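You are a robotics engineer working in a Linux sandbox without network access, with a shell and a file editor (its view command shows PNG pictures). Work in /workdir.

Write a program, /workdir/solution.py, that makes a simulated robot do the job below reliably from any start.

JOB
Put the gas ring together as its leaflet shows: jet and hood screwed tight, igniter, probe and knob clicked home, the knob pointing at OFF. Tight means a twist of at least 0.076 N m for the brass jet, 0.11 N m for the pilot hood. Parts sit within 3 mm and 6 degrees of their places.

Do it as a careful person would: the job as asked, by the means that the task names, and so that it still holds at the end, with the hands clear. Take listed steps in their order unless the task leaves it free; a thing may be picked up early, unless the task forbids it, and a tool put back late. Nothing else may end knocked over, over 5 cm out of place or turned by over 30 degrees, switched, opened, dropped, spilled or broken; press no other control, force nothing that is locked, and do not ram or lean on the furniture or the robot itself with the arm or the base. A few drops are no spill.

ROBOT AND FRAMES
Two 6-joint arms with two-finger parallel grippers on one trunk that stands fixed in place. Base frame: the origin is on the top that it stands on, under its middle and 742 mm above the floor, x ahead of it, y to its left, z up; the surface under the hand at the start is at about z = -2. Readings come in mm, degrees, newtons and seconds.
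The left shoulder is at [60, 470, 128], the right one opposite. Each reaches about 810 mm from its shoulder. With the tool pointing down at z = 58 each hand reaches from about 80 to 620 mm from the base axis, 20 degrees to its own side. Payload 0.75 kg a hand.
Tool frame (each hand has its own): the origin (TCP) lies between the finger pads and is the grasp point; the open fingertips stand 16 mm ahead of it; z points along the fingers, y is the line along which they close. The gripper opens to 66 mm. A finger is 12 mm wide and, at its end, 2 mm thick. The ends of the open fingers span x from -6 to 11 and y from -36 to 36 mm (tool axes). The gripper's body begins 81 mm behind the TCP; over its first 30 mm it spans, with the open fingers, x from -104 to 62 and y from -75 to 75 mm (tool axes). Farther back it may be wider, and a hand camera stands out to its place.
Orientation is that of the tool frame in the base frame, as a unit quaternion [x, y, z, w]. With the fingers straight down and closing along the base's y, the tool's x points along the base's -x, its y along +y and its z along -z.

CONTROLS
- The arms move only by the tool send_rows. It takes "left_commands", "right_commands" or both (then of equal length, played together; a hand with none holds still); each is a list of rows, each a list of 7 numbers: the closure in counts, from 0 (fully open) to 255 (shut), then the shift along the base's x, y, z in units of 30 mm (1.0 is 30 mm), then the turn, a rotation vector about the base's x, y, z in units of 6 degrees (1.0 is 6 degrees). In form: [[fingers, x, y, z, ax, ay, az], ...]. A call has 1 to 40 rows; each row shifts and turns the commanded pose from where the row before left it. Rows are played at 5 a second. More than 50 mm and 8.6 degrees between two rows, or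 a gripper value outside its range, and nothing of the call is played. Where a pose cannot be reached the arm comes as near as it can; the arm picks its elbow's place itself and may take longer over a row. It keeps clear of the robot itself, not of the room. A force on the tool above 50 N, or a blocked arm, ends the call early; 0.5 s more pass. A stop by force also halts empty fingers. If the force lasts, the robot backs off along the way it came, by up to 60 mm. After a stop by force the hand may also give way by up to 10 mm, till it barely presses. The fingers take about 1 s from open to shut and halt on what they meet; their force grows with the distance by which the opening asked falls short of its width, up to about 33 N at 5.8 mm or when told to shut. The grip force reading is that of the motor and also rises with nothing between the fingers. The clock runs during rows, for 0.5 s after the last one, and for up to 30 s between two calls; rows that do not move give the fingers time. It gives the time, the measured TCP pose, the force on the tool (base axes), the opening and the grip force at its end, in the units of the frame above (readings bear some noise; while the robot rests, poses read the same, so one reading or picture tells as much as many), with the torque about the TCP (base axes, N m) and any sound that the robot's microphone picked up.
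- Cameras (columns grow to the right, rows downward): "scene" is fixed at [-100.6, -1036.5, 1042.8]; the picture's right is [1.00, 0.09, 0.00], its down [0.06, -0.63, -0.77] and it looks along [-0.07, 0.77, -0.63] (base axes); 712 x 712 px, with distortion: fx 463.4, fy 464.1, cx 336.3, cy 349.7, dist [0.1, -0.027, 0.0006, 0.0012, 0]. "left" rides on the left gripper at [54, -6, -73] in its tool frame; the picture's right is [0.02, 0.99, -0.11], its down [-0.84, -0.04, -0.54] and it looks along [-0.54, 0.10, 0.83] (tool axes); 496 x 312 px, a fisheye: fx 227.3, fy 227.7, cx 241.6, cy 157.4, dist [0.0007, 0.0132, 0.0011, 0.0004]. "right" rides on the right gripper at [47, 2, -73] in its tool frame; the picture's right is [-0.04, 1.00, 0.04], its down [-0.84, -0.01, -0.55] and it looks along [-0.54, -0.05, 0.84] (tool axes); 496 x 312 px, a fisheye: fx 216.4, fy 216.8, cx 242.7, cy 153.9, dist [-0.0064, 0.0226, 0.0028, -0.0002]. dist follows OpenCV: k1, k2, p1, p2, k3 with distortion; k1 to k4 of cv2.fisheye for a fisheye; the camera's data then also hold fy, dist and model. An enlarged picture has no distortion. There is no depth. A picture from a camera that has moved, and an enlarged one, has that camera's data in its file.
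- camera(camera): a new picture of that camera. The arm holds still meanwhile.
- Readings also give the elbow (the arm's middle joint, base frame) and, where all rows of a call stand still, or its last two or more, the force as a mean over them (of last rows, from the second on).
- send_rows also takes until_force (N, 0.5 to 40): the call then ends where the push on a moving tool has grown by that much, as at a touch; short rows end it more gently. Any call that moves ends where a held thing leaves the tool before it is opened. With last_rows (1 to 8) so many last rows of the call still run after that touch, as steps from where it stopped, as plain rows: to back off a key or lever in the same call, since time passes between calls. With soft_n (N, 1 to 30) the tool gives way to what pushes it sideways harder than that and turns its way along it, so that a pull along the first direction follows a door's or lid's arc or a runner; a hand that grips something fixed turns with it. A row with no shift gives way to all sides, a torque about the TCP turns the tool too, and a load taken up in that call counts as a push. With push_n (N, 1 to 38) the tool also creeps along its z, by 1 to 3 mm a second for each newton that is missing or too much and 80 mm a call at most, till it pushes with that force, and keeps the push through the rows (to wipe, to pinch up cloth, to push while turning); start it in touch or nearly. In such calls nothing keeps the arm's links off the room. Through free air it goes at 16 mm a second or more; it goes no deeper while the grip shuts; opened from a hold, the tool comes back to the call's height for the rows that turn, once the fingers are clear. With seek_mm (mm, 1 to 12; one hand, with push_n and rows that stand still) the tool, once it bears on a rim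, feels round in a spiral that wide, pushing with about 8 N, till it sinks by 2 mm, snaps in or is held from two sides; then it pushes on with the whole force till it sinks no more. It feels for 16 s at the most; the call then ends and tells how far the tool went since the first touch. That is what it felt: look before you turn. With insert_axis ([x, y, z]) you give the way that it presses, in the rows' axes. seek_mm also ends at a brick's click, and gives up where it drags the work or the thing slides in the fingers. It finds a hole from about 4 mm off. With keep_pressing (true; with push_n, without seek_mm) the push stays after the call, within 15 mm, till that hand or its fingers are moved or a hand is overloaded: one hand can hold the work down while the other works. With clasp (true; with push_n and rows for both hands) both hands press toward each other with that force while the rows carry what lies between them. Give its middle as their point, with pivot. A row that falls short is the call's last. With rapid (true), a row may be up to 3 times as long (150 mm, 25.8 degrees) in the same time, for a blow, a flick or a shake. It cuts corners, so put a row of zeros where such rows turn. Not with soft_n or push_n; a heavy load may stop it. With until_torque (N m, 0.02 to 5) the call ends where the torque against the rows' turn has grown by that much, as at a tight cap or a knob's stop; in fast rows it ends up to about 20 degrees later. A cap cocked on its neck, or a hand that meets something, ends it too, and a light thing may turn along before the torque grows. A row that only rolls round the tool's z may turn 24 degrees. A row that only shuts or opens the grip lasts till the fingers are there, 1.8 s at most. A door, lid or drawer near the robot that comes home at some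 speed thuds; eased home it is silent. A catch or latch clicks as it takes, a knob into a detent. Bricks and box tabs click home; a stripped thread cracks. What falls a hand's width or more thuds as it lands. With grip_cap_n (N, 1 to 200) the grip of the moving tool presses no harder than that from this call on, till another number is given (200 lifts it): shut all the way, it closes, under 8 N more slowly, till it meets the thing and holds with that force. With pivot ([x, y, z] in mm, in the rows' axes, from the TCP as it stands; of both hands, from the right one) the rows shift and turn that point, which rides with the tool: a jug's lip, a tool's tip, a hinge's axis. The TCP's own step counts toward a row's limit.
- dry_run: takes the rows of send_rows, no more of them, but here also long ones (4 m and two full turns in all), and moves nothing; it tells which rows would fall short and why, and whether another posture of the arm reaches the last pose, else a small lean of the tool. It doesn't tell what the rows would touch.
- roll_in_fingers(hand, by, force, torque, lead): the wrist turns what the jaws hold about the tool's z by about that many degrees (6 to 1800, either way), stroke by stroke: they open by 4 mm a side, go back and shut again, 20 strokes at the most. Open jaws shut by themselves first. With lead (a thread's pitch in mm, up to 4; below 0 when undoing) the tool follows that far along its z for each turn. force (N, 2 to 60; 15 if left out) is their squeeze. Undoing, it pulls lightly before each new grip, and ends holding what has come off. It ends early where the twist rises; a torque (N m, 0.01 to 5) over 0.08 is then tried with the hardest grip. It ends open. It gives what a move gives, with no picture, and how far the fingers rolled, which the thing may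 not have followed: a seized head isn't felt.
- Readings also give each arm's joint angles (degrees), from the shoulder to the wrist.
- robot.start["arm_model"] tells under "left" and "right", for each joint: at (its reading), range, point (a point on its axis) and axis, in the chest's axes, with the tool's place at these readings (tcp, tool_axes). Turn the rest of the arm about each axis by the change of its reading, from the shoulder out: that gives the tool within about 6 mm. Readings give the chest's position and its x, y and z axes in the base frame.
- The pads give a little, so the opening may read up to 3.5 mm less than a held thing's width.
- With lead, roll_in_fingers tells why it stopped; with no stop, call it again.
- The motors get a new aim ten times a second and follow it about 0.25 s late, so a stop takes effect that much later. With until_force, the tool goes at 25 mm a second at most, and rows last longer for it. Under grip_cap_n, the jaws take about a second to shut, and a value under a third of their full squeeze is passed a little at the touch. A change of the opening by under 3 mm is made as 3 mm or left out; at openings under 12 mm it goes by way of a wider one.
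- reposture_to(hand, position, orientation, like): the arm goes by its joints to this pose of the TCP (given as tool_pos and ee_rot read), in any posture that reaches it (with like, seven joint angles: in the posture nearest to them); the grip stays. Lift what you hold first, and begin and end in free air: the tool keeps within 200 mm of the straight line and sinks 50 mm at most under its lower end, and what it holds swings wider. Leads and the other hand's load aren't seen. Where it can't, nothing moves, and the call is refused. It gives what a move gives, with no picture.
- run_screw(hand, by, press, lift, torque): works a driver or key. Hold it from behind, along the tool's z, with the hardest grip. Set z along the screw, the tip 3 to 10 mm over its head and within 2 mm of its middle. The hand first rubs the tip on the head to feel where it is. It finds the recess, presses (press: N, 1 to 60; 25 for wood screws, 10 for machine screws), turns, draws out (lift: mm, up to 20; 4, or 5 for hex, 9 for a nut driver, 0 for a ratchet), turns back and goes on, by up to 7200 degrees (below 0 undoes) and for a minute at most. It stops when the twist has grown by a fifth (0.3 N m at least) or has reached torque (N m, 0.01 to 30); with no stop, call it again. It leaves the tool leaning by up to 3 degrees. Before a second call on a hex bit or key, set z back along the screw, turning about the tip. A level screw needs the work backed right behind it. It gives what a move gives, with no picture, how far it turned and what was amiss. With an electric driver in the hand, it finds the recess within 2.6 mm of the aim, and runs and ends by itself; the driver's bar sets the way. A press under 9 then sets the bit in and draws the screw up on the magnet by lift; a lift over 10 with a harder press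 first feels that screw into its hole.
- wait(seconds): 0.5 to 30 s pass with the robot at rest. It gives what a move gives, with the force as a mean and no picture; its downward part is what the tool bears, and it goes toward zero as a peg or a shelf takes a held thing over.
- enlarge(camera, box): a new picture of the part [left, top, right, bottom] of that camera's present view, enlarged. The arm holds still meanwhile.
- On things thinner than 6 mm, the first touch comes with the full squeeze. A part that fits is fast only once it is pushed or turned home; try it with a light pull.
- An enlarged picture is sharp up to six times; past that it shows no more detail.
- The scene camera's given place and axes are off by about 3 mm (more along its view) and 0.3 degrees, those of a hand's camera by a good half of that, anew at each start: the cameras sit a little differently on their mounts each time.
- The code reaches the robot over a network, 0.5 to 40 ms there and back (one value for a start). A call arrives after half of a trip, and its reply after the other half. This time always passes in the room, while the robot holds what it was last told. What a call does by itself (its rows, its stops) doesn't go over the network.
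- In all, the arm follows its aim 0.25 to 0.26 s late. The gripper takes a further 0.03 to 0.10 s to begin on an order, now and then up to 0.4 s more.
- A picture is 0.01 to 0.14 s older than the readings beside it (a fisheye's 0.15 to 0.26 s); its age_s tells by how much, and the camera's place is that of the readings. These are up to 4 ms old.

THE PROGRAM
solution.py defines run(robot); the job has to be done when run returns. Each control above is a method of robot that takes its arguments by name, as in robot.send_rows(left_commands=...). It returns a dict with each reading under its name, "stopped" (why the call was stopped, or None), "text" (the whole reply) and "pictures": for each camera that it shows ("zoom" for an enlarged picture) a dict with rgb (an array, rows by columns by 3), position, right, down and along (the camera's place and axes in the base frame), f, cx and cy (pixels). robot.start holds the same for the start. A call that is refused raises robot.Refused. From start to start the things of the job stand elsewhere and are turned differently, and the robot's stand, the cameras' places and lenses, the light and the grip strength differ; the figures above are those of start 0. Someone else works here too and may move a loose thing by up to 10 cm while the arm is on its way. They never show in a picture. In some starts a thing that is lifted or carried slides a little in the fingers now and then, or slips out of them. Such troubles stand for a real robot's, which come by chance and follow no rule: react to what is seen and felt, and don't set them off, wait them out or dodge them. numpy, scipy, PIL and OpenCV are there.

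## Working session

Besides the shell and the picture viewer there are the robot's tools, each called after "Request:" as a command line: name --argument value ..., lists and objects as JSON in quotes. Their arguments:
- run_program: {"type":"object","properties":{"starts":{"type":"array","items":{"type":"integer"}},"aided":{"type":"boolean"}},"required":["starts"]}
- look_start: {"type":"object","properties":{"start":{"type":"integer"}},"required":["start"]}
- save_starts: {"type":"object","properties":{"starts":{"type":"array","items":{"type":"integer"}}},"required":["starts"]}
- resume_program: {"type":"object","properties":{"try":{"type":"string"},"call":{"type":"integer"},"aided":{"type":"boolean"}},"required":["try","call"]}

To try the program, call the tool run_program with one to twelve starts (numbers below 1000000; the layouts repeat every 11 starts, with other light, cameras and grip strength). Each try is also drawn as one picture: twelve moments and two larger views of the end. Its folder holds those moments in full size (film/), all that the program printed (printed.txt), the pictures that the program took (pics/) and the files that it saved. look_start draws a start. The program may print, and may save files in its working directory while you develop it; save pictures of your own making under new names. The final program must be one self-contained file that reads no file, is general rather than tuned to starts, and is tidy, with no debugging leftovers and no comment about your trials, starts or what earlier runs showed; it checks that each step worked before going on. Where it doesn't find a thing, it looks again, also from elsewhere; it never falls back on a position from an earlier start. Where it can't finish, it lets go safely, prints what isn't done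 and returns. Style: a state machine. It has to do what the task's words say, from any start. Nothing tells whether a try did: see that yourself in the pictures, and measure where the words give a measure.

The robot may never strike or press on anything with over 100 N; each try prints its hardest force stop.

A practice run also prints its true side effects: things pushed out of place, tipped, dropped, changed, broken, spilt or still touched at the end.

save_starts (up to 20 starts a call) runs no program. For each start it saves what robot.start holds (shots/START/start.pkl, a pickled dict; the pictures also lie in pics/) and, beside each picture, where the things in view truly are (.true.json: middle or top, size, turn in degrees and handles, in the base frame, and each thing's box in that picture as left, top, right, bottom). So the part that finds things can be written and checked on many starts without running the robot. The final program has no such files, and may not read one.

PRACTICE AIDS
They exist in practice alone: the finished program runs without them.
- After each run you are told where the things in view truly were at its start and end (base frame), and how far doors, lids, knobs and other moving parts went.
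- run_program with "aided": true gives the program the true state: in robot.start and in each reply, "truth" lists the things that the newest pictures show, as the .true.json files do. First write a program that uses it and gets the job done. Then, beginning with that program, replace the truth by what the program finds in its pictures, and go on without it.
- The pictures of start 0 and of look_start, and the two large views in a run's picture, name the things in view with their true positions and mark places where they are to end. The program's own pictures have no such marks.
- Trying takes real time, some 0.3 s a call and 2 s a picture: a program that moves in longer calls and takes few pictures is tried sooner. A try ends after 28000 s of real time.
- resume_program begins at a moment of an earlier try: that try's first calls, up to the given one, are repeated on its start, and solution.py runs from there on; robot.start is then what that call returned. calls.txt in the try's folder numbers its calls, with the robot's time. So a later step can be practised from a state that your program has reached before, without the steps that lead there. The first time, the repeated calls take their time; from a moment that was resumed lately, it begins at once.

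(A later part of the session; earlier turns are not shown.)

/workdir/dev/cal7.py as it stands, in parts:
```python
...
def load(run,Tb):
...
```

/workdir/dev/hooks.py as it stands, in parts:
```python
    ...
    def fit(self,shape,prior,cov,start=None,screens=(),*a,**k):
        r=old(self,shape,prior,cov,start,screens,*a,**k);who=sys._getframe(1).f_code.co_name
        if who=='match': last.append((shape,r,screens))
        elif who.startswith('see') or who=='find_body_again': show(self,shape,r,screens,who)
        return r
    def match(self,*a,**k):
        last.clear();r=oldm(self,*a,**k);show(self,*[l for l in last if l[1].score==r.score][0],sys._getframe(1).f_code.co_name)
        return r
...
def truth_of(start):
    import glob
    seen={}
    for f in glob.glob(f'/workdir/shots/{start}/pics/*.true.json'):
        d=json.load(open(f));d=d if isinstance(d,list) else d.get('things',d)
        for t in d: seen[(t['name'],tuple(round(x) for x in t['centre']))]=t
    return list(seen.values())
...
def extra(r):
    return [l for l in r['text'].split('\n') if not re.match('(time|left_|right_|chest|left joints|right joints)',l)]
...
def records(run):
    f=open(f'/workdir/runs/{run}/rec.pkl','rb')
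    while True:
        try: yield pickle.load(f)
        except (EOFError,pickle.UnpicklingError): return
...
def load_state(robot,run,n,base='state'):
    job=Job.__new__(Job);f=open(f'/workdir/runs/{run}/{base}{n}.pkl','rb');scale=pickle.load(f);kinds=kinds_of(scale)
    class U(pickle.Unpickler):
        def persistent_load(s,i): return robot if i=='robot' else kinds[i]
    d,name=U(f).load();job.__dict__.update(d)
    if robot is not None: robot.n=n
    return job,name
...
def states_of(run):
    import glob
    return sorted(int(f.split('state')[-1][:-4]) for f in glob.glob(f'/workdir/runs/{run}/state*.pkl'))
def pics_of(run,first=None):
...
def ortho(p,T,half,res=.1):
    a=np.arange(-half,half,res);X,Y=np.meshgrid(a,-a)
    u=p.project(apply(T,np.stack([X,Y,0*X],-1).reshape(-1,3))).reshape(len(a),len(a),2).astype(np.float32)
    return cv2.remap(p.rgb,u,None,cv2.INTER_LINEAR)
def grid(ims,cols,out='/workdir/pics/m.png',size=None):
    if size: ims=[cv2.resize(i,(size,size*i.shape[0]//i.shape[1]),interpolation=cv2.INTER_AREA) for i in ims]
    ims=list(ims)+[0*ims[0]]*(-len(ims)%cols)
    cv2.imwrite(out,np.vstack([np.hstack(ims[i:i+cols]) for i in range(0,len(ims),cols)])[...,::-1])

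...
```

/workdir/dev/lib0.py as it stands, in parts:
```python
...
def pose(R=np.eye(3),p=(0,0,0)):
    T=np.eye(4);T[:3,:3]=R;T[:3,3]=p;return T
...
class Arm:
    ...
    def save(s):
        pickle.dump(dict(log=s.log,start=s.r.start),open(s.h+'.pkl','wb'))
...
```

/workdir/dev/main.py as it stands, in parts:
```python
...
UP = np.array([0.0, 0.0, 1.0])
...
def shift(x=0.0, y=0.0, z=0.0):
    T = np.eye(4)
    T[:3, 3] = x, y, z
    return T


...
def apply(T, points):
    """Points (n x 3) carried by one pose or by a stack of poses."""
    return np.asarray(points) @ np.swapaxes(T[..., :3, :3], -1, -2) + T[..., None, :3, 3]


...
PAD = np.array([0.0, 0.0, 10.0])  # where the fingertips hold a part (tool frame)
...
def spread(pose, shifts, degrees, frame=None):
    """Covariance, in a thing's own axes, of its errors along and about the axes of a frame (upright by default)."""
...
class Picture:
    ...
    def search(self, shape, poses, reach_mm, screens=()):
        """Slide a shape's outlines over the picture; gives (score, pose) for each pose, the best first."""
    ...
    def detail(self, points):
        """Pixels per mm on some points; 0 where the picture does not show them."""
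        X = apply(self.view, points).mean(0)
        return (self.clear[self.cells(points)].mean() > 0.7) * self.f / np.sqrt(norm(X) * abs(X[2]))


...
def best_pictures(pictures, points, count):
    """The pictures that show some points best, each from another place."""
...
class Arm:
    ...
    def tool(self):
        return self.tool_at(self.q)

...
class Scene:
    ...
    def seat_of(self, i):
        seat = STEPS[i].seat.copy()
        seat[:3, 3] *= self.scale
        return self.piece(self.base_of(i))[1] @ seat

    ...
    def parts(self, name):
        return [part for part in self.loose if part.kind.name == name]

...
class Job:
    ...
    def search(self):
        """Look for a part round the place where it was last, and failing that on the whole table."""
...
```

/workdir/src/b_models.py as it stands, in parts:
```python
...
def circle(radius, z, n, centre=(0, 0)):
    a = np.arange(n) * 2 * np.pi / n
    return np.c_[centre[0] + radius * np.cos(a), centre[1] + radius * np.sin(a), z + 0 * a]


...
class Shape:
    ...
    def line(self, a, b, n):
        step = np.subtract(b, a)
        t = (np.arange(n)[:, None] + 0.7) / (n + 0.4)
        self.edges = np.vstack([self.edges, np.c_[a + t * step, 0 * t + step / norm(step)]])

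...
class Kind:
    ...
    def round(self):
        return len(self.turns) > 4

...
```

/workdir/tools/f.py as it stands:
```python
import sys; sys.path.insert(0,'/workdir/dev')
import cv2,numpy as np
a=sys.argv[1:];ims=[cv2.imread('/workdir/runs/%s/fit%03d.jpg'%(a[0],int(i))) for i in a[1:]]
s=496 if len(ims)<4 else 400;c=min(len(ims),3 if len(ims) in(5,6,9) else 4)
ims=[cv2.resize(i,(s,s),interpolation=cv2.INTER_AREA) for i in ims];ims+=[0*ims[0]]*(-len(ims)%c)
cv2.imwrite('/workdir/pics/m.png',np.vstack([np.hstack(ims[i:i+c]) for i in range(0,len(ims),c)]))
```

```bash
cd /workdir && cut -c1-250 runs/026_start0/log.txt | head -20; python3 - <<'E'
import sys; sys.path.insert(0,'/workdir/dev')
from hooks import *
for i,(n,k,r) in enumerate(records('026_start0')):
    if n in('start','send_rows'): print(i,n,[(a,len(b)) for a,b in k.items()],r['time'],r['left_tool_pos'],r['right_tool_pos'],r['left_joint angles'],r['right_joint angles'])
E
```

```text
> survey 0 0.0 0
      [9 send_rows] ['the right upper arm leant on something, up to 70 N', 'hardest press of base, trunk or arm so far: 60 N', 'stops so far: 1', 'stopped in row 8 (right hand): the arm was blocked (upper arm on something outside); the commanded pose
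survey: the right arm was stopped: stopped in row 8 (right hand): the arm was blocked (upper arm on something outside); the commanded pose is now the measured one
> recover 9 9.1 7
> survey 9 9.1 7
      [10 send_rows] ['the right upper arm leant on something, up to 13 N', 'hardest press of base, trunk or arm so far: 60 N', 'stops so far: 2', 'stopped in row 8 (right hand): the arm was blocked (hand on something outside); the commanded pose is 
survey: the right arm was stopped: stopped in row 8 (right hand): the arm was blocked (hand on something outside); the commanded pose is now the measured one
> recover 10 11.3 9
> survey 10 11.3 9
      [11 send_rows] ['hardest press of base, trunk or arm so far: 60 N', 'stops so far: 2']
      [12 wait] ['hardest press of base, trunk or arm so far: 60 N', 'stops so far: 2']
      [17 send_rows] ['the right upper arm leant on something, up to 128 N', 'hardest press of base, trunk or arm so far: 127 N', 'stops so far: 3', 'stopped in row 7 (right hand): the arm was blocked (upper arm on something outside); the commanded p
survey: the right arm was stopped: stopped in row 7 (right hand): the arm was blocked (upper arm on something outside); the commanded pose is now the measured one
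> recover 17 15.8 13
> finish 17 15.8 13
      [18 send_rows] ['hardest press of base, trunk or arm so far: 127 N', 'stops so far: 3']
Not done: jet, igniter, probe, collar, dish, cross, head, head, head, head, hood, support, support, support, support, knob.
0 start [] 0.0 [269.7, 320.4, 332.4] [395.5, -469.9, 204.2] [35.5, -15.6, 0.0, 86.3, 0.0, 109.9, 35.5] [0.1, -3.9, 0.0, 99.2, -0.2, 85.3, 0.0]
1 send_rows [('left_commands', 9)] 2.5 [286.4, 487.9, 332.8] [395.5, -469.4, 204.2] [-4.5, -21.4, 0.0, 91.2, 0.0, 110.4, -4.9] [0.1, -3.9, 0.0, 99.2, 0.0, 85.3, 0.0]
2 send_rows [('right_commands', 10)] 5.0 [286.4, 488.2, 332.8] [250.8, -503.5, 261.9] [-4.5, -21.4, 0.0, 91.2, -0.1, 110.3, -4.9] [-11.0, -27.9, 0.0, 110.3, 1.0, 102.2, -3.3]
3 send_rows [('right_commands', 2)] 6.0 [286.3, 488.2, 332.8] [247.1, -504.3, 262.4] [-4.5, -21.4, 0.0, 91.2, -0.1, 110.3, -4.9] [-11.1, -28.2, 0.0, 110.4, 0.7, 102.9, -3.4]
9 send_rows [('right_commands', 9)] 9.1 [286.3, 488.3, 332.9] [233.4, -420.5, 266.3] [-4.5, -21.4, 0.0, 91.2, -0.1, 110.4, -4.9] [17.5, -31.2, 0.0, 111.6, -1.4, 102.8, 5.9]
10 send_rows [('right_commands', 8)] 11.3 [286.3, 488.3, 332.9] [209.4, -506.7, 266.8] [-4.5, -21.4, 0.0, 91.2, -0.1, 110.4, -4.9] [-16.6, -35.7, 0.0, 114.3, 2.3, 105.3, -10.1]
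11 send_rows [('right_commands', 5)] 12.9 [286.3, 488.4, 332.9] [230.4, -489.7, 266.0] [-4.5, -21.4, 0.0, 91.2, -0.1, 110.4, -4.9] [-6.7, -32.1, 0.0, 112.2, 0.1, 104.2, 0.3]
17 send_rows [('right_commands', 9)] 15.8 [286.3, 488.2, 332.9] [222.9, -421.2, 264.3] [-4.5, -21.4, 0.0, 91.2, -0.1, 110.4, -4.9] [16.9, -32.6, 0.0, 112.9, -0.1, 103.8, -0.6]
18 send_rows [('right_commands', 6)] 17.6 [286.3, 488.3, 332.9] [291.5, -491.5, 259.9] [-4.5, -21.4, 0.0, 91.2, -0.1, 110.4, -4.9] [-5.4, -23.5, 0.0, 107.2, 0.0, 96.5, -5.4]
```

View /workdir/runs/026_start0/film.png

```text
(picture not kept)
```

```bash
cd /workdir && cp -r shots/0 shots/0_old; python3 - <<'E'
import sys; sys.path.insert(0,'/workdir/dev')
from hooks import *
r=next(records('026_start0'))[2]
print(r['text'][:900]);print({k:v for k,v in r['pictures']['scene'].items() if k!='rgb'})
P=r['pictures'];im=np.zeros((712,712+496,3),np.uint8);im[:,:712]=P['scene']['rgb'];im[:312,712:]=P['left']['rgb'];im[312:624,712:]=P['right']['rgb'];grid([im],1)
for s in (1,13,3,4,18):
    r=next(records('026_start%d'%s))[2];d=pickle.load(open(f'shots/{s}/start.pkl','rb'));print(s,r['left_tool_pos'],d['left_tool_pos'])
E
```

```text
time: 0.0
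left_tool_pos: [269.7, 320.4, 332.4]
left_ee_rot: [-0.001, 1.0, 0.004, -0.004]
left_ft_force: [-0.1, -0.1, -0.5]
left_ft_torque: [0.01, -0.05, 0.0]
left_width: 66.0
left_finger_force: 0.1
left_joint angles: [35.5, -15.6, 0.0, 86.3, 0.0, 109.9, 35.5]
left_elbow: [41.2, 484.0, 433.1]
right_tool_pos: [395.5, -469.9, 204.2]
right_ee_rot: [0.0, 1.0, -0.002, -0.004]
right_ft_force: [0.3, 0.3, 0.1]
right_ft_torque: [0.0, -0.02, 0.01]
right_width: 66.0
right_finger_force: 0.0
right_joint angles: [0.1, -3.9, 0.0, 99.2, -0.2, 85.3, 0.0]
right_elbow: [98.8, -470.0, 431.0]
chest position: [-0.0, 0.1, 128.1]
chest axes: [[1.0, 0.0, 0.0], [0.0, 1.0, 0.0], [0.0, 0.0, 1.0]]
{'position': array([-1214.9,  3010. ,  1272. ]), 'right': array([-0.96, -0.29,  0.  ]), 'down': array([-0.12,  0.39, -0.91]), 'along': array([ 0.27, -0.87, -0.41]), 'f': 771.9, 'cx': 336.3, 'cy': 349.7, 'fy': 773.1, 'dist': array([ 0.1 , -0.03,  0.  ,  0.  ,  0.  ]), 'model': 'radial', 'age_s': 0.043}
1 [340.7, 472.9, 243.6] [340.7, 472.9, 243.6]
13 [344.3, 237.8, 244.6] [344.3, 237.8, 244.6]
3 [349.8, 230.4, 243.5] [349.8, 230.4, 243.5]
4 [302.4, 185.6, 247.0] [302.4, 185.6, 247.0]
18 [326.7, 137.9, 257.0] [326.7, 137.9, 257.0]
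```

View /workdir/pics/m.png

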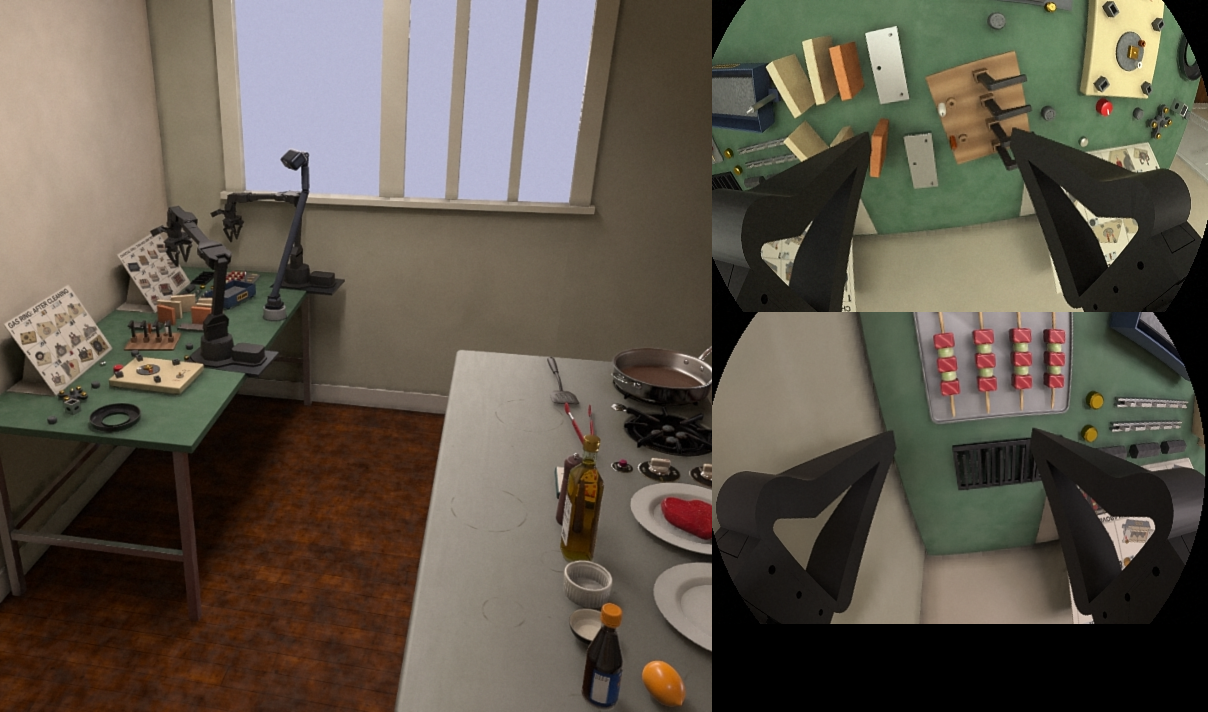

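Request:
save_starts --starts '[0]'

```text
shots/0: start.pkl, pics/000_scene.true.json, pics/000_right.true.json, pics/000_left.true.json
```

```bash
cd /workdir && python3 - <<'E'
import sys,glob; sys.path.insert(0,'/workdir/dev')
from hooks import *
for s in ['0_old']+sorted((int(x) for x in os.listdir('shots') if x.isdigit()),key=lambda s:(s%11,s)):
    d=pickle.load(open(f'shots/{s}/start.pkl','rb'));T=truth_of(s);b=[t for t in T if t['name']=='gas ring body']
    print(s,np.round(d['left_tool_pos']),np.round(d['right_tool_pos']),np.round(b[0]['centre']) if b else None)
E
ls -d runs/*start0
```

```text
0_old [359. 214. 223.] [287. -45. 264.] [250. 175.  25.]
0 [359. 214. 223.] [287. -45. 264.] [250. 175.  25.]
11 [361. 211. 223.] [341. -93. 223.] [250. 175.  25.]
110 [292. 202. 300.] [350. -57. 222.] [250. 175.  25.]
1 [341. 473. 244.] [ 395. -470.  204.] [115. 240.  20.]
12 [301. 377. 241.] [ 395. -470.  204.] [115. 240.  20.]
100 [280. 312. 341.] [ 395. -470.  204.] [115. 240.  20.]
111 [312. 325. 261.] [ 395. -470.  204.] [115. 240.  20.]
2 [313. 167. 277.] [344. -84. 214.] [246.  96.  18.]
13 [344. 238. 245.] [284. -61. 268.] [246.  96.  18.]
101 [291. 202. 310.] [ 336. -112.  257.] [246.  96.  18.]
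112 [311. 170. 250.] [345. -81. 215.] [246.  96.  18.]
3 [350. 230. 244.] [352. -43. 218.] [217. 177.  23.]
14 [348. 232. 253.] [345. -80. 219.] [217. 177.  23.]
102 [298. 193. 263.] [352. -38. 219.] [217. 177.  23.]
113 [417. 334. 221.] [352. -46. 219.] [217. 177.  23.]
4 [302. 186. 247.] [353. -35. 219.] [224. 129.  22.]
15 [378. 272. 220.] [ 340. -101.  220.] [224. 129.  22.]
103 [341. 243. 258.] [345. -81. 219.] [224. 129.  22.]
114 [390. 258. 221.] [346. -79. 219.] [224. 129.  22.]
5 [303. 185. 279.] [349. -60. 218.] [327. 125.  22.]
16 [302. 186. 293.] [ 338. -106.  218.] [327. 125.  22.]
104 [324. 265. 220.] [ 338. -106.  247.] [327. 125.  22.]
115 [345. 238. 256.] [286. -50. 251.] [327. 125.  22.]
6 [338. 106. 222.] [ 313. -167.  269.] [318.  59.  26.]
17 [330. 128. 222.] [ 325. -141.  222.] [318.  59.  26.]
105 [340. 101. 242.] [ 366. -202.  222.] [318.  59.  26.]
116 [337. 111. 222.] [ 325. -141.  222.] [318.  59.  26.]
7 [329. 132. 221.] [ 396. -471.  216.] [232. 142.  24.]
18 [327. 138. 257.] [ 396. -470.  252.] [232. 142.  24.]
106 [327. 137. 221.] [ 396. -471.  216.] [232. 142.  24.]
117 [310. 173. 259.] [ 396. -471.  254.] [232. 142.  24.]
8 [331. 129. 259.] [ 312. -167.  244.] [231.  63.  20.]
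19 [330. 131. 217.] [ 325. -142.  247.] [231.  63.  20.]
107 [344.  86. 252.] [ 307. -176.  261.] [231.  63.  20.]
118 [343.  91. 216.] [ 328. -135.  253.] [231.  63.  20.]
9 [282. 215. 289.] [290.  -9. 220.] [241. 151.  23.]
108 [327. 314. 245.] [290.   2. 221.] [241. 150.  23.]
119 [301. 291. 290.] [290.   2. 221.] [241. 150.  23.]
10 [401. 294. 225.] [345. -81. 223.] [307. 137.  27.]
109 [315. 276. 336.] [351. -48. 222.] [307. 137.  27.]
runs/002_start0
runs/003_start0
runs/004_start0
runs/005_start0
runs/006_start0
runs/007_start0
runs/008_start0
runs/009_start0
runs/010_start0
runs/011_start0
runs/012_start0
runs/013_start0
runs/014_start0
runs/015_start0
runs/016_start0
runs/017_start0
runs/018_start0
runs/019_start0
runs/020_start0
runs/021_start0
runs/026_start0
```

```bash
cd /workdir && rm -r shots/0_old; for s in 3 13; do awk '/PLAN probe/{f=1} f' runs/026_start$s/log.txt | grep -v "found\|review\|^> \|  base\|  part\|held\|at part\|  body " | cut -c1-130 | head -24; done
```

```text
PLAN probe 2 cost 6.8 R to None False lean 0 [ 410.77 -137.92    3.05] [150.  -10.   -5.1]
   set [ 1.07  1.09  1.29  0.28 -0.37 -0.02] [ 1.5  7.3 13.2]
PLAN probe 2 cost 0.4 L to 2 True lean 0 [150.28  -8.52  -3.81] [241.9  166.16  35.52]
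   entry [ 0.22 -0.72  7.81 -0.33  0.07 -0.01] [-0.4  2.   3.9]
   stuck [-0.49  0.72 -9.9 ] [ 1.8 -0.9 10.3]
   stuck [-0.38  0.63 -9.6 ] [ 3.2 -2.8 16.4]
   stuck [-0.37  0.63 -9.5 ] [ 1.5 -1.3 12.6]
   stuck [-0.27  0.36 -9.41] [ 4.  -6.3 13. ]
   stuck [-0.07 -0.04 -9.22] [ 2.6 -2.  13. ]
   down [ 0.1   0.1   6.22 -0.33  0.09  0.12] [ 3.  -1.7 12.1] set()
   SEAT probe [0.02 6.41 0.6  0.  ]
   entry [-0.35 -0.57  7.98 -0.08  0.21 -0.07] [-0.3 -1.3  7.3]
   stuck [-0.43  0.72 -9.93] [ 1.2 -1.1 17.7]
   stuck [-0.43  0.72 -9.93] [-0.3 -0.1 15.6]
   stuck [-0.32  0.41 -9.63] [ 1.3 -4.4 18.6]
   stuck [-0.11  0.31 -9.5 ] [-0.4 -2.6 13.7]
   stuck [-0.11  0.31 -9.5 ] [ 1.1 -3.6 15.2]
   down [-0.11 -0.21  6.43 -0.31  0.08  0.15] [-0.9  1.8 14.2] set()
   SEAT probe [0.16 6.27 0.27 0.  ]
   entry [-0.83  0.25  7.76 -0.16  0.2  -0.51] [0.6 0.1 3.4]
   stuck [ 0.74  1.69 -8.65] [-0.4 -1.1 22.3]
   stuck [ 0.74  1.69 -8.65] [-3.9  1.5 19.2]
   stuck [ 0.64  1.59 -8.65] [-3.8  0.3 19.2]
   stuck [ 0.65  1.58 -8.65] [-3.1 -4.  20.6]
PLAN probe 2 cost 3.2 R to 2 True lean 10 [ 444.71 -195.56   -2.7 ] [274.97  84.65  28.95]
   entry [ 0.88  1.68  7.18  0.24  0.13 -0.05] [ 4.  10.1  4.2]
   stuck [-1.46 -1.05 -9.21] [ 1.6  5.3 11.1]
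   stuck [-0.92 -1.27 -8.65] [ 5.  10.2 14.8]
   stuck [-0.98 -1.31 -8.66] [ 2.4  3.4 11.4]
   stuck [-0.88 -1.21 -8.56] [ 5.6 10.  14.8]
   stuck [-0.7  -1.13 -8.49] [ 6.7  9.6 16.2]
   down [-0.51  0.96  5.27  0.9   0.58  0.1 ] [-0.6 -1.8 12.3] set()
   SEAT probe [1.07 5.38 1.07 0.  ]
   entry [ 1.3   0.03  7.16 -0.2  -0.08  0.22] [2.6 7.2 4.5]
   stuck [-0.85 -0.24 -8.9 ] [ 4.4 10.4 11.8]
   stuck [-0.68 -0.61 -8.4 ] [ 5.9 12.9 13.8]
   stuck [-0.53 -0.68 -8.41] [ 7.4 12.2 13.2]
   stuck [-0.64 -0.57 -8.31] [ 8.4 12.9 13.4]
   stuck [-0.3  -0.63 -8.13] [ 7.8 12.4 13.8]
   down [-0.71  0.44  4.56  0.58  0.51 -0.14] [ 3.3  8.7 16.2] set()
   SEAT probe [0.57 4.5  0.23 0.  ]
   entry [ 0.8  -0.04  7.83 -0.45 -0.26 -0.19] [ 7.4 19.   1.1]
   stuck [-0.86 -1.71 -9.25] [ 4.  12.4  9.8]
   stuck [-0.18 -1.54 -8.93] [-0.7 -0.6 11.4]
   stuck [-0.12 -1.48 -8.91] [-1.5 -3.2 10.9]
   stuck [-0.12 -1.61 -8.92] [-3.5 -5.6 10.6]
   stuck [-0.19 -1.48 -8.89] [-6.4 -8.   9.7]
   down [-1.4   1.14  5.52  1.11  0.6   0.16] [-1.3  1.1 14.2] set()
```

```bash
cd /workdir && for r in 025_start1 025_start13 025_start3 025_start18 026_start1 026_start13 026_start3 026_start4 026_start18; do echo $r $(grep -o "SEAT \(igniter\|probe\) \[[^]]*\]\|heard: [a-z]*" runs/$r/log.txt | tr -d '[]' | awk '/heard/{printf "%s ",$2;next}{printf "%s:%.1f/%.1f ",substr($2,1,1),$3,$4}' | cut -c1-330); done; cat > dev/t.py <<'E'
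import sys; sys.path.insert(0,'dev')
from hooks import *
job,_=load_state(None,'026_start3',180,'stock');sc=job.scene;ims=[]
for i in (1,2):
    c=(sc.seat_of(i)@shift(z=7.4*sc.scale))
    P=best_pictures(job.pictures,apply(c,circle(8,0,8)),3)
    for p in P: ims.append(ortho(p,c,9,.06))
grid(ims,6);print(sc.scale)
E
ls runs/026_start3/stock*; python3 dev/t.py
```

```text
025_start1 i:1.3/0.8 snap snap p:0.4/0.8
025_start13 snap i:0.4/-0.1 p:1.7/5.9 p:1.7/5.1 snap
025_start3 i:1.2/0.9 snap p:1.6/7.6 p:1.2/6.5 p:1.3/6.8 p:1.2/5.9 p:0.7/6.2 p:1.2/7.0 p:0.7/6.3 p:1.0/5.5 p:0.7/6.5 p:1.0/6.8 p:1.2/6.7 p:1.1/6.0 p:1.6/6.4 p:1.8/6.8 p:1.0/6.2 p:1.0/6.7 p:3.0/7.9 p:1.3/6.0 p:0.7/6.6 p:2.5/7.0 p:0.5/6.6 p:1.1/5.9 p:1.6/7.4 p:1.7/6.6 p:0.1/6.0 p:1.7/7.1 p:0.7/6.4 p:1.0/6.3 p:1.5/6.8 p:1.1/6.4 p:0.6/6.0 p:3.2
025_start18 snap i:5.7/1.0 pop
026_start1 i:0.4/2.0 snap snap p:0.3/0.9
026_start13 snap i:0.5/0.5 p:1.1/5.4 p:0.6/4.5 p:1.2/5.4 p:1.9/5.7 p:2.1/6.2 p:1.1/5.5 p:1.1/5.2 p:1.2/5.5 p:1.3/5.7 p:1.6/6.0 p:1.9/6.4 p:0.5/4.6 p:0.5/4.8 p:0.8/6.0 p:0.9/6.2 p:0.8/5.9 p:1.4/6.3 p:0.8/5.9 p:0.5/5.8 p:0.7/5.6 p:1.0/6.2 p:1.8/6.9 p:0.7/5.8 p:1.4/6.7 p:0.7/6.1 p:0.8/6.2 p:1.0/6.2 p:1.3/6.7 p:0.3/5.9 p:2.0/6.8 p:0.5/5.8 p:0.5
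026_start3 i:0.3/2.1 snap p:0.0/6.4 p:0.2/6.3 p:0.5/6.0 p:1.2/6.4 p:0.5/6.0 p:1.1/6.8 p:0.5/5.6 p:0.7/5.4 p:0.9/6.3 p:0.3/6.2 p:1.2/6.2 p:0.9/5.6 p:0.1/6.3 p:0.5/6.4 p:0.4/6.1 p:3.2/7.8 p:0.3/4.7 p:0.7/6.2 p:0.3/6.3 p:0.9/6.1 p:1.0/5.6 p:0.6/6.7 p:1.0/6.3 p:0.6/5.7 p:0.4/6.6 p:0.2/6.5 p:0.3/6.4 p:1.0/6.9 p:0.4/6.1 p:1.2/7.4 p:0.5/6.5 p:0.3
026_start4 i:0.2/1.5 snap p:0.2/4.3 snap snap
026_start18 i:0.6/1.5 snap p:0.5/1.7 snap pop
runs/026_start3/stock122.pkl
runs/026_start3/stock179.pklTraceback (most recent call last):
  File "/workdir/dev/t.py", line 3, in <module>
    job,_=load_state(None,'026_start3',180,'stock');sc=job.scene;ims=[]
          ~~~~~~~~~~^^^^^^^^^^^^^^^^^^^^^^^^^^^^^^^
  File "/workdir/dev/hooks.py", line 97, in load_state
    job=Job.__new__(Job);f=open(f'/workdir/runs/{run}/{base}{n}.pkl','rb');scale=pickle.load(f);kinds=kinds_of(scale)
                           ~~~~^^^^^^^^^^^^^^^^^^^^^^^^^^^^^^^^^^^^^^^^^^^
FileNotFoundError: [Errno 2] No such file or directory: '/workdir/runs/026_start3/stock180.pkl'
```

View /workdir/pics/m.png

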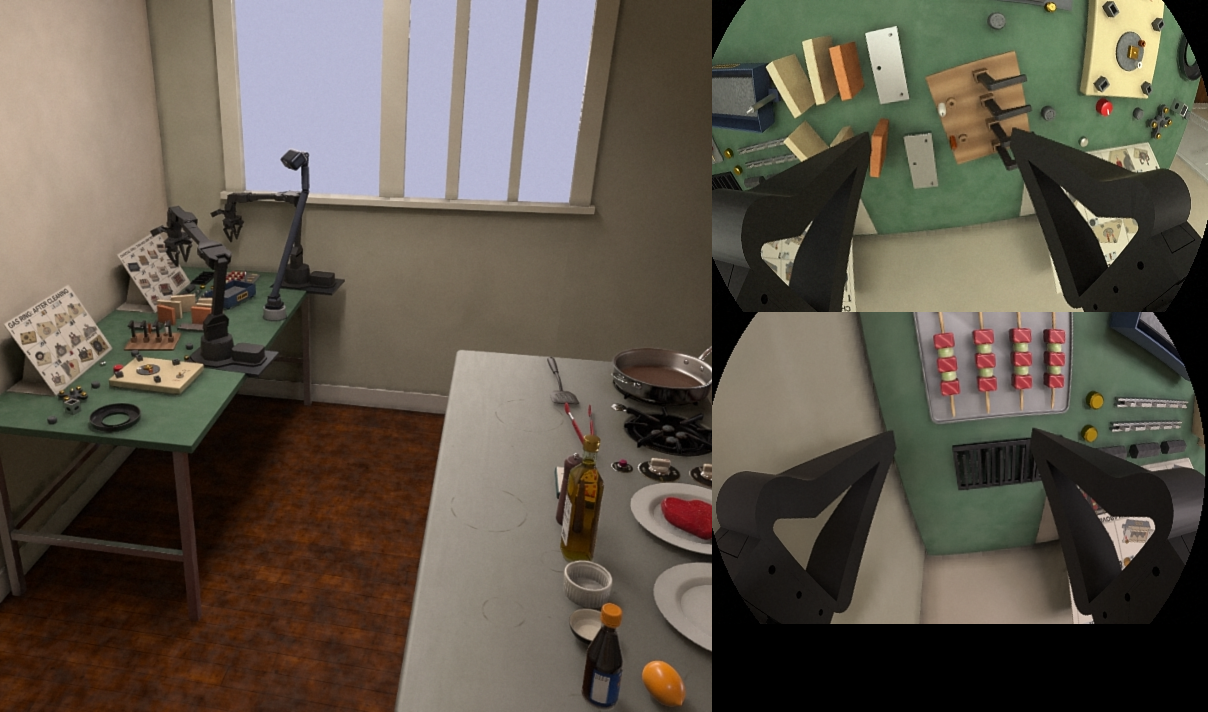

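```bash
cd /workdir && cat > dev/t.py <<'E'
import sys; sys.path.insert(0,'dev')
from hooks import *
ims=[];seen=Counter()
for n,state,job,p in pics_of('026_start3'):
    sc=job.scene
    if state=='seat' and job.part.kind.name in('igniter','probe') and p.f>500 and seen[job.step]<1:
        seen[job.step]+=1;ims.append(ortho(p,sc.seat_of(job.step)@shift(z=7.4*sc.scale),9,.05))
    if len(ims)==2: break
job,_=load_state(None,'026_start3',179,'stock');j2,_=load_state(None,'026_start3',states_of('026_start3')[2])
for name in('igniter','probe'):
    T=j2.scene.parts(name)[0].pose
    P=[p for p in job.pictures if p.detail(apply(T,circle(8,4,8)))>0]
    p=max(P,key=lambda p:p.detail(apply(T,circle(8,4,8)))*norm((p.camera-T)[:2,3])/norm((p.camera-T)[:3,3]))
    V=p.camera.copy();V[:3,3]=T[:3,3]+25*UP
    ims.append(ortho(p,V,36,.2))
grid(ims,4);print(sc.scale)
E
python3 dev/t.py; grep -n -B8 -A3 "pop" runs/026_start18/log.txt | cut -c1-150
```

```text
1.0256332551102298
228-   stuck [-0.25 -0.06 -9.13] [ 1.2 -1.5 13.8]
229-   stuck [-0.45  0.12 -8.93] [ 1.7  0.2 11.8]
230-   stuck [-1.04  0.31 -8.53] [ 4.1 -0.6 14.9]
231-   stuck [-1.03  0.49 -8.52] [ 5.8 -2.3 12.6]
232-   stuck [-1.03  0.49 -8.52] [ 5.1  1.1 10.1]
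233-   down [-0.37 -1.16  8.22 -0.19  0.49 -0.26] [ 1.5 -1.1 14.9] set()
234-#47   held 0.71 33.5 [ 0.07  0.   -0.41  0.73 -3.59  0.28]
235-   SEAT collar [ 0.3   6.69  3.17 -0.66]
236:      [791 send_rows] ['heard: pop']
237-#48   held 0.73 33.5 [ 0.06  0.01  0.16 -0.46  2.51 -0.15]
238-#49   body 0.79 [-0.31  0.17  0.08  0.02 -0.01  0.04]
239-   base 0.8 [ 0.    0.01 -0.02  0.01 -0.    0.  ]
```

View /workdir/pics/m.png

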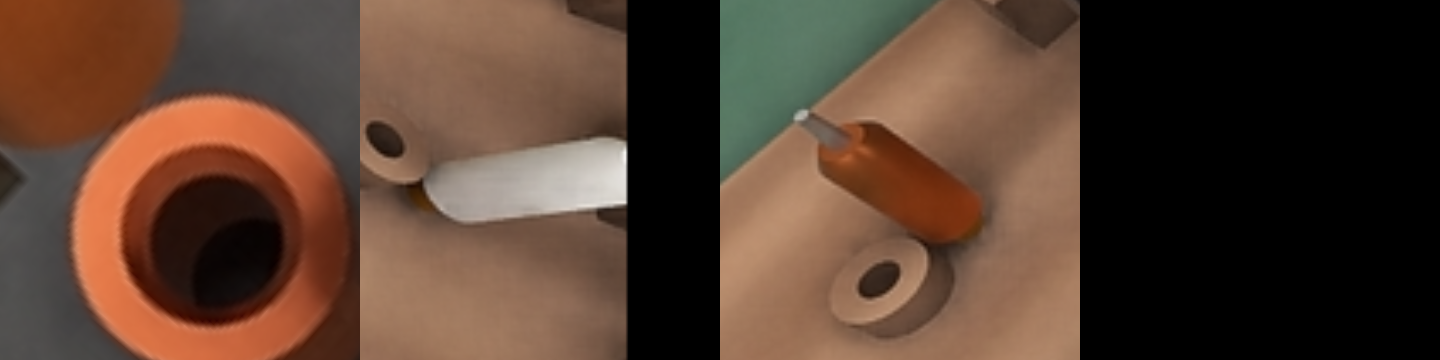

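```bash
cd /workdir && for r in 025_start13 026_start4 026_start18; do awk '/PLAN probe/{f=1} /CHECK probe/{print;f=0} f' runs/$r/log.txt | grep "entry\|stuck\|down \|press\|CHECK" | cut -c1-100 | tail -13; done; awk '/PLAN collar/{f=1} /CHECK collar/{print;f=0} f' runs/026_start18/log.txt | grep "entry\|down \|SEAT\|CHECK\|PLAN\|heard"|cut -c1-110;  python3 tools/f.py 025_start3 69 70 72
```

```text
   entry [ 0.24 -0.6   7.48 -0.33 -0.06 -0.12] [ 8.3 19.1  1.5]
   down [-0.73  1.59  5.96  1.3   0.59 -0.21] [ 5.2 11.2 11.8] set()
   entry [-1.07 -0.88  7.44 -0.17  0.2   0.29] [-2.5 -4.3  1.6]
   down [-1.05  1.36  5.19  0.52  0.2   0.26] [ 1.5  5.5 16.6] set()
   press [1.62 4.97 0.5  0.  ] [ 1.8  6.3 19.3] set()
   press [1.31 4.65 0.48 0.  ] [ -3.9 -11.2  16. ] set()
   press [0.88 3.84 0.39 0.  ] [ -4.1 -10.4  16.1] set()
   press [0.67 3.53 0.57 0.  ] [ 2.7  5.9 23.8] set()
   press [0.79 2.73 0.47 0.  ] [ 3.3  8.2 28. ] set()
   press [ 0.71 -0.88  0.4   0.  ] [ 5.4 17.2 34.9] {'snap'}
   CHECK probe [0.54 0.23 0.45 0.  ] []
> set_down 542 628.2 950
   entry [-0.59 -0.67  7.8  -0.03 -0.11  0.05] [ 0.  -1.3  4.3]
   down [ 0.17  0.05  4.11 -0.13 -0.23  0.14] [-1.6  1.7 10. ] set()
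   press [0.21 0.54 0.2  0.  ] [ 1.3 -2.4  9. ] {'snap'}
   CHECK probe [0.1  1.65 0.3  0.  ] []
   entry [0.43 1.03 6.07 0.21 0.12 0.22] [ 3.9 18.9  3.3]
   down [-0.24  0.45  1.51  0.45  0.56 -0.01] [-0.1  2.8  6.6] set()
   press [0.58 0.59 0.73 0.  ] [ 1.7 10.3 15.3] {'snap'}
   CHECK probe [0.47 0.99 0.18 0.  ] []
PLAN collar 3 cost 3.0 L to 3 True lean 1 [412.54 458.05  -4.43] [225.66 178.65  34.61]
   entry [ 0.35  0.74  9.65  0.17 -0.07 -0.38] [-0.3 -0.4  5. ]
   down [-0.37 -1.16  8.22 -0.19  0.49 -0.26] [ 1.5 -1.1 14.9] set()
   SEAT collar [ 0.3   6.69  3.17 -0.66]
      [791 send_rows] ['heard: pop']
   entry [-0.29 -0.12  8.39  0.07  0.07  0.02] [-0.2 -1.6  3.2]
   down [-0.23 -0.16  0.29  0.06  0.07  0.03] [ 0.1 -0.3  4.1] set()
   SEAT collar [0.32 0.27 0.24 0.08]
   CHECK collar [0.34 0.26 0.01 0.11] []
```

View /workdir/pics/m.png

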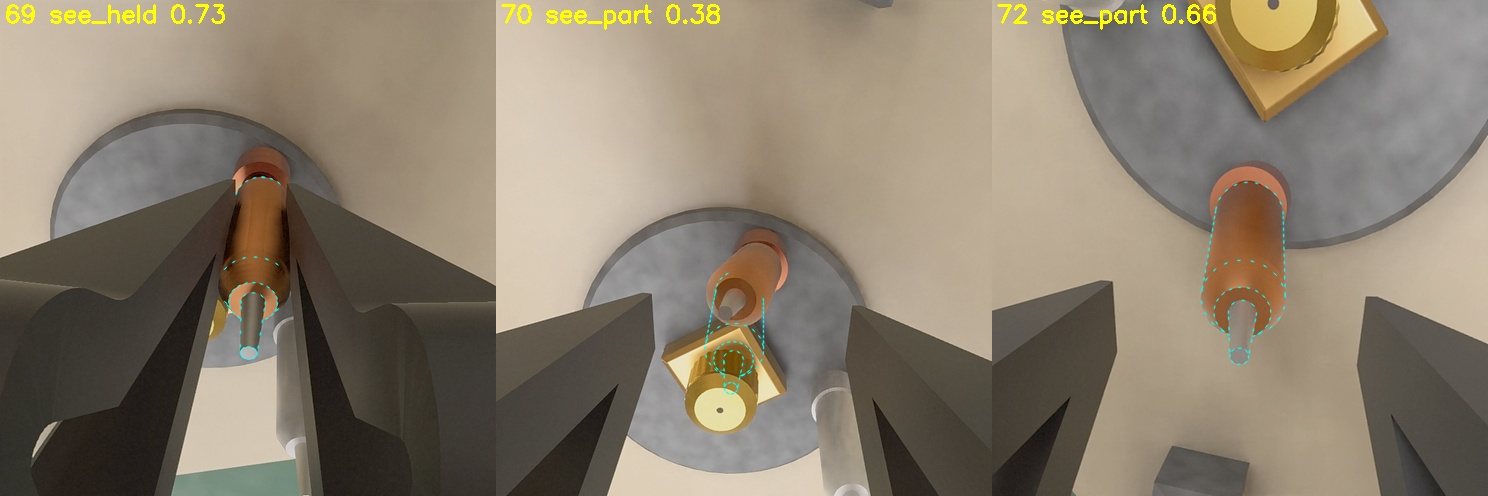

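```bash
cd /workdir && cat > dev/t.py <<'E'
import sys; sys.path.insert(0,'dev')
from hooks import *
out=[]
for r,run in enumerate(('026_start3','026_start13')):
  for n,state,job,p in pics_of(run):
    if state=='seat' and job.part.kind.name=='probe' and job.arm.force[2]>9:
        sc=job.scene;kind=job.part.kind;arm=job.arm
        pads=p.tool@shift(*PAD)
        f=p.match(kind,np.array([p.tool@inv(job.grasp)]),8,(2,.7,1),(.6,2.5,2),pads)
        st=p.search(sc.assembly,[sc.body],8,[(kind.shape,f.pose)])[0][1]
        b=p.fit(sc.assembly,sc.body,spread(sc.body,(5,5,.3),(.05,.05,.5)),st,[(kind.shape,f.pose)],12)
        seat=b.pose@inv(sc.body)@sc.seat_of(2)
        if min(f.score,b.score)>.55: out.append([r,*(inv(seat)@f.pose)[:3,3],*(inv(p.tool)@f.pose-inv(p.tool)@seat)[:2,3],arm.force[2]])
np.save('runs/probe.npy',out)
E
python3 dev/t.py; python3 - <<'E'
import numpy as np,cv2
D=np.load('/workdir/runs/probe.npy');ims=[]
for r in(0,1):
  for c in(1,4):
    im=np.full((380,380,3),255,np.uint8);cv2.circle(im,(190,190),80,(200,200,200));cv2.line(im,(0,190),(380,190),(220,220,220));cv2.line(im,(190,0),(190,380),(220,220,220))
    for d in D[D[:,0]==r]:
        col=cv2.applyColorMap(np.uint8([[np.clip((d[3]-4.5)/3*255,0,255)]]),cv2.COLORMAP_JET)[0,0].tolist()
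        cv2.circle(im,(int(190+80*d[c]),int(190-80*d[c+1])),5,col,-1)
    ims.append(im)
cv2.imwrite('/workdir/pics/m.png',np.hstack(ims));print(len(D))
E
```

```text
143
```

View /workdir/pics/m.png

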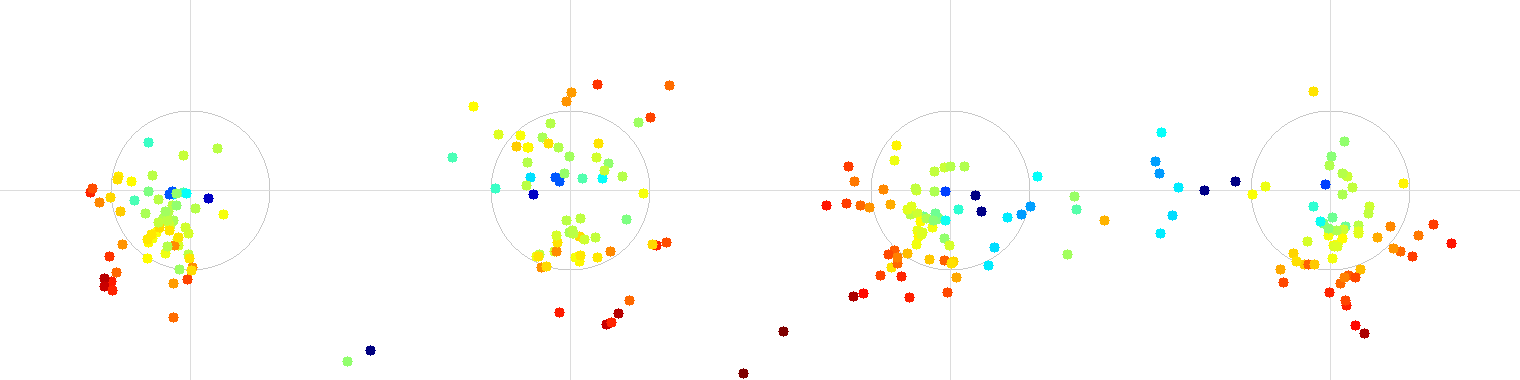

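```bash
cd /workdir && python3 - <<'E'
import sys; sys.path.insert(0,'/workdir/dev')
from hooks import *
for i,(n,k,r) in enumerate(records('026_start18')):
    if 784<i<795 and n=='send_rows': print(i,r['left_tool_pos'],r['left_ft_force'],r['left_ft_torque'],extra(r))
E
grep "dish" runs/026_start18/log.txt | cut -c1-100 | head; echo; awk '/PLAN head/{n++} n>3' runs/026_start1/log.txt | grep -v "review\|  base" | cut -c1-150 | head -30; grep "found head" runs/026_start1/log.txt | head -8;  python3 tools/f.py 026_start18 45 47 49
```

```text
785 [227.9, 173.6, 84.6] [7.1, -1.7, 13.1] [0.44, -0.14, -0.01] []
786 [227.9, 173.6, 84.6] [1.5, -1.1, 14.9] [0.5, 0.34, 0.07] []
789 [228.3, 174.0, 84.3] [1.7, -2.3, -5.1] [-0.53, -0.34, 0.0] []
790 [228.4, 175.3, 88.4] [4.6, -4.7, -8.4] [-0.54, -0.35, 0.03] []
791 [227.4, 177.0, 97.2] [3.3, -2.6, -7.8] [-0.32, -0.22, -0.06] ['heard: pop']
792 [226.6, 176.4, 105.8] [1.3, 0.0, -6.7] [-0.18, -0.24, -0.04] []
793 [225.9, 175.9, 115.7] [0.4, 0.3, -6.9] [-0.21, -0.16, -0.02] []
794 [226.3, 174.7, 125.3] [0.0, 0.0, -5.5] [-0.22, -0.08, -0.03] []
Not done: dish, cross, head, head, head, head, hood, support, support, support, support, knob.

PLAN head 6 cost 0.5 L to 6 True lean 1 [365.1  304.99  -7.4 ] [124.99 230.1   83.16]
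> approach 982 1012.7 1342
#101   part 0.63 0.86 [ 0.94  0.02  0.3   0.37  0.18 -0.  ]
#102   part 0.6 0.93 [-0.24  0.3   0.04  0.3   0.18 -0.  ]
> take 989 1022.2 1348
   at part -0.1 [ 0.63  0.19  0.1  -0.06 -0.09  0.07] [ 0.9 -0.8  3.5]
#103   held 0.64 28.2 [-0.09  0.23 -0.58  0.11  0.34  0.  ]
> carry 1004 1033.7 1358
      [1005 send_rows] ['stopped in row 5 (left hand): the held thing left the tool; the commanded pose is now the measured one']
carry: the left arm was stopped: stopped in row 5 (left hand): the held thing left the tool; the commanded pose is now the measured one
> recover 1005 1035.6 1359
> search 1006 1037.0 1360
   found head 0.56 [317.62 339.45  -5.19  -0.01] OK
> plan 1030 1071.5 1389
PLAN head 6 cost 0.4 L to 6 True lean 1 [317.62 339.45  -5.19] [124.99 230.1   83.16]
> approach 1030 1071.5 1389
#104   part 0.33 0.57 [-1.94 -0.28  2.44  0.17  0.09 -0.  ]
> search 1035 1086.3 1397
   found head 0.55 [317.09 339.72  -6.75  -0.04] OK
> plan 1057 1106.2 1417
PLAN head 6 cost 0.5 L to 6 True lean 2 [317.09 339.72  -6.75] [124.99 230.1   83.16]
> approach 1057 1106.2 1417
#105   part 0.34 0.57 [-0.82  0.36  3.    0.29 -0.13 -0.  ]
> search 1062 1121.3 1424
   found head 0.52 [317.19 339.38  -6.23  -0.13] OK
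> plan 1084 1142.0 1443
PLAN head 6 cost 0.5 L to 6 True lean 2 [317.19 339.38  -6.23] [124.99 230.1   83.16]
> approach 1084 1142.0 1443
#106   part 0.34 0.57 [-0.54  0.56  2.15  0.32  0.16  0.  ]
> search 1089 1156.7 1451
   found head 0.65 [365.1  304.99  -7.4    0.04] OK
   found head 0.63 [446.95 381.29  -7.34   0.01] OK
   found head 0.63 [256.25 -27.48  -7.14   0.11] OK
   found head 0.61 [342.14 239.5   -7.13  -0.01] OK
   found head 0.39 [394.73 401.29  -7.09  -0.01] 
   found head 0.56 [317.62 339.45  -5.19  -0.01] OK
   found head 0.55 [317.09 339.72  -6.75  -0.04] OK
   found head 0.52 [317.19 339.38  -6.23  -0.13] OK
```

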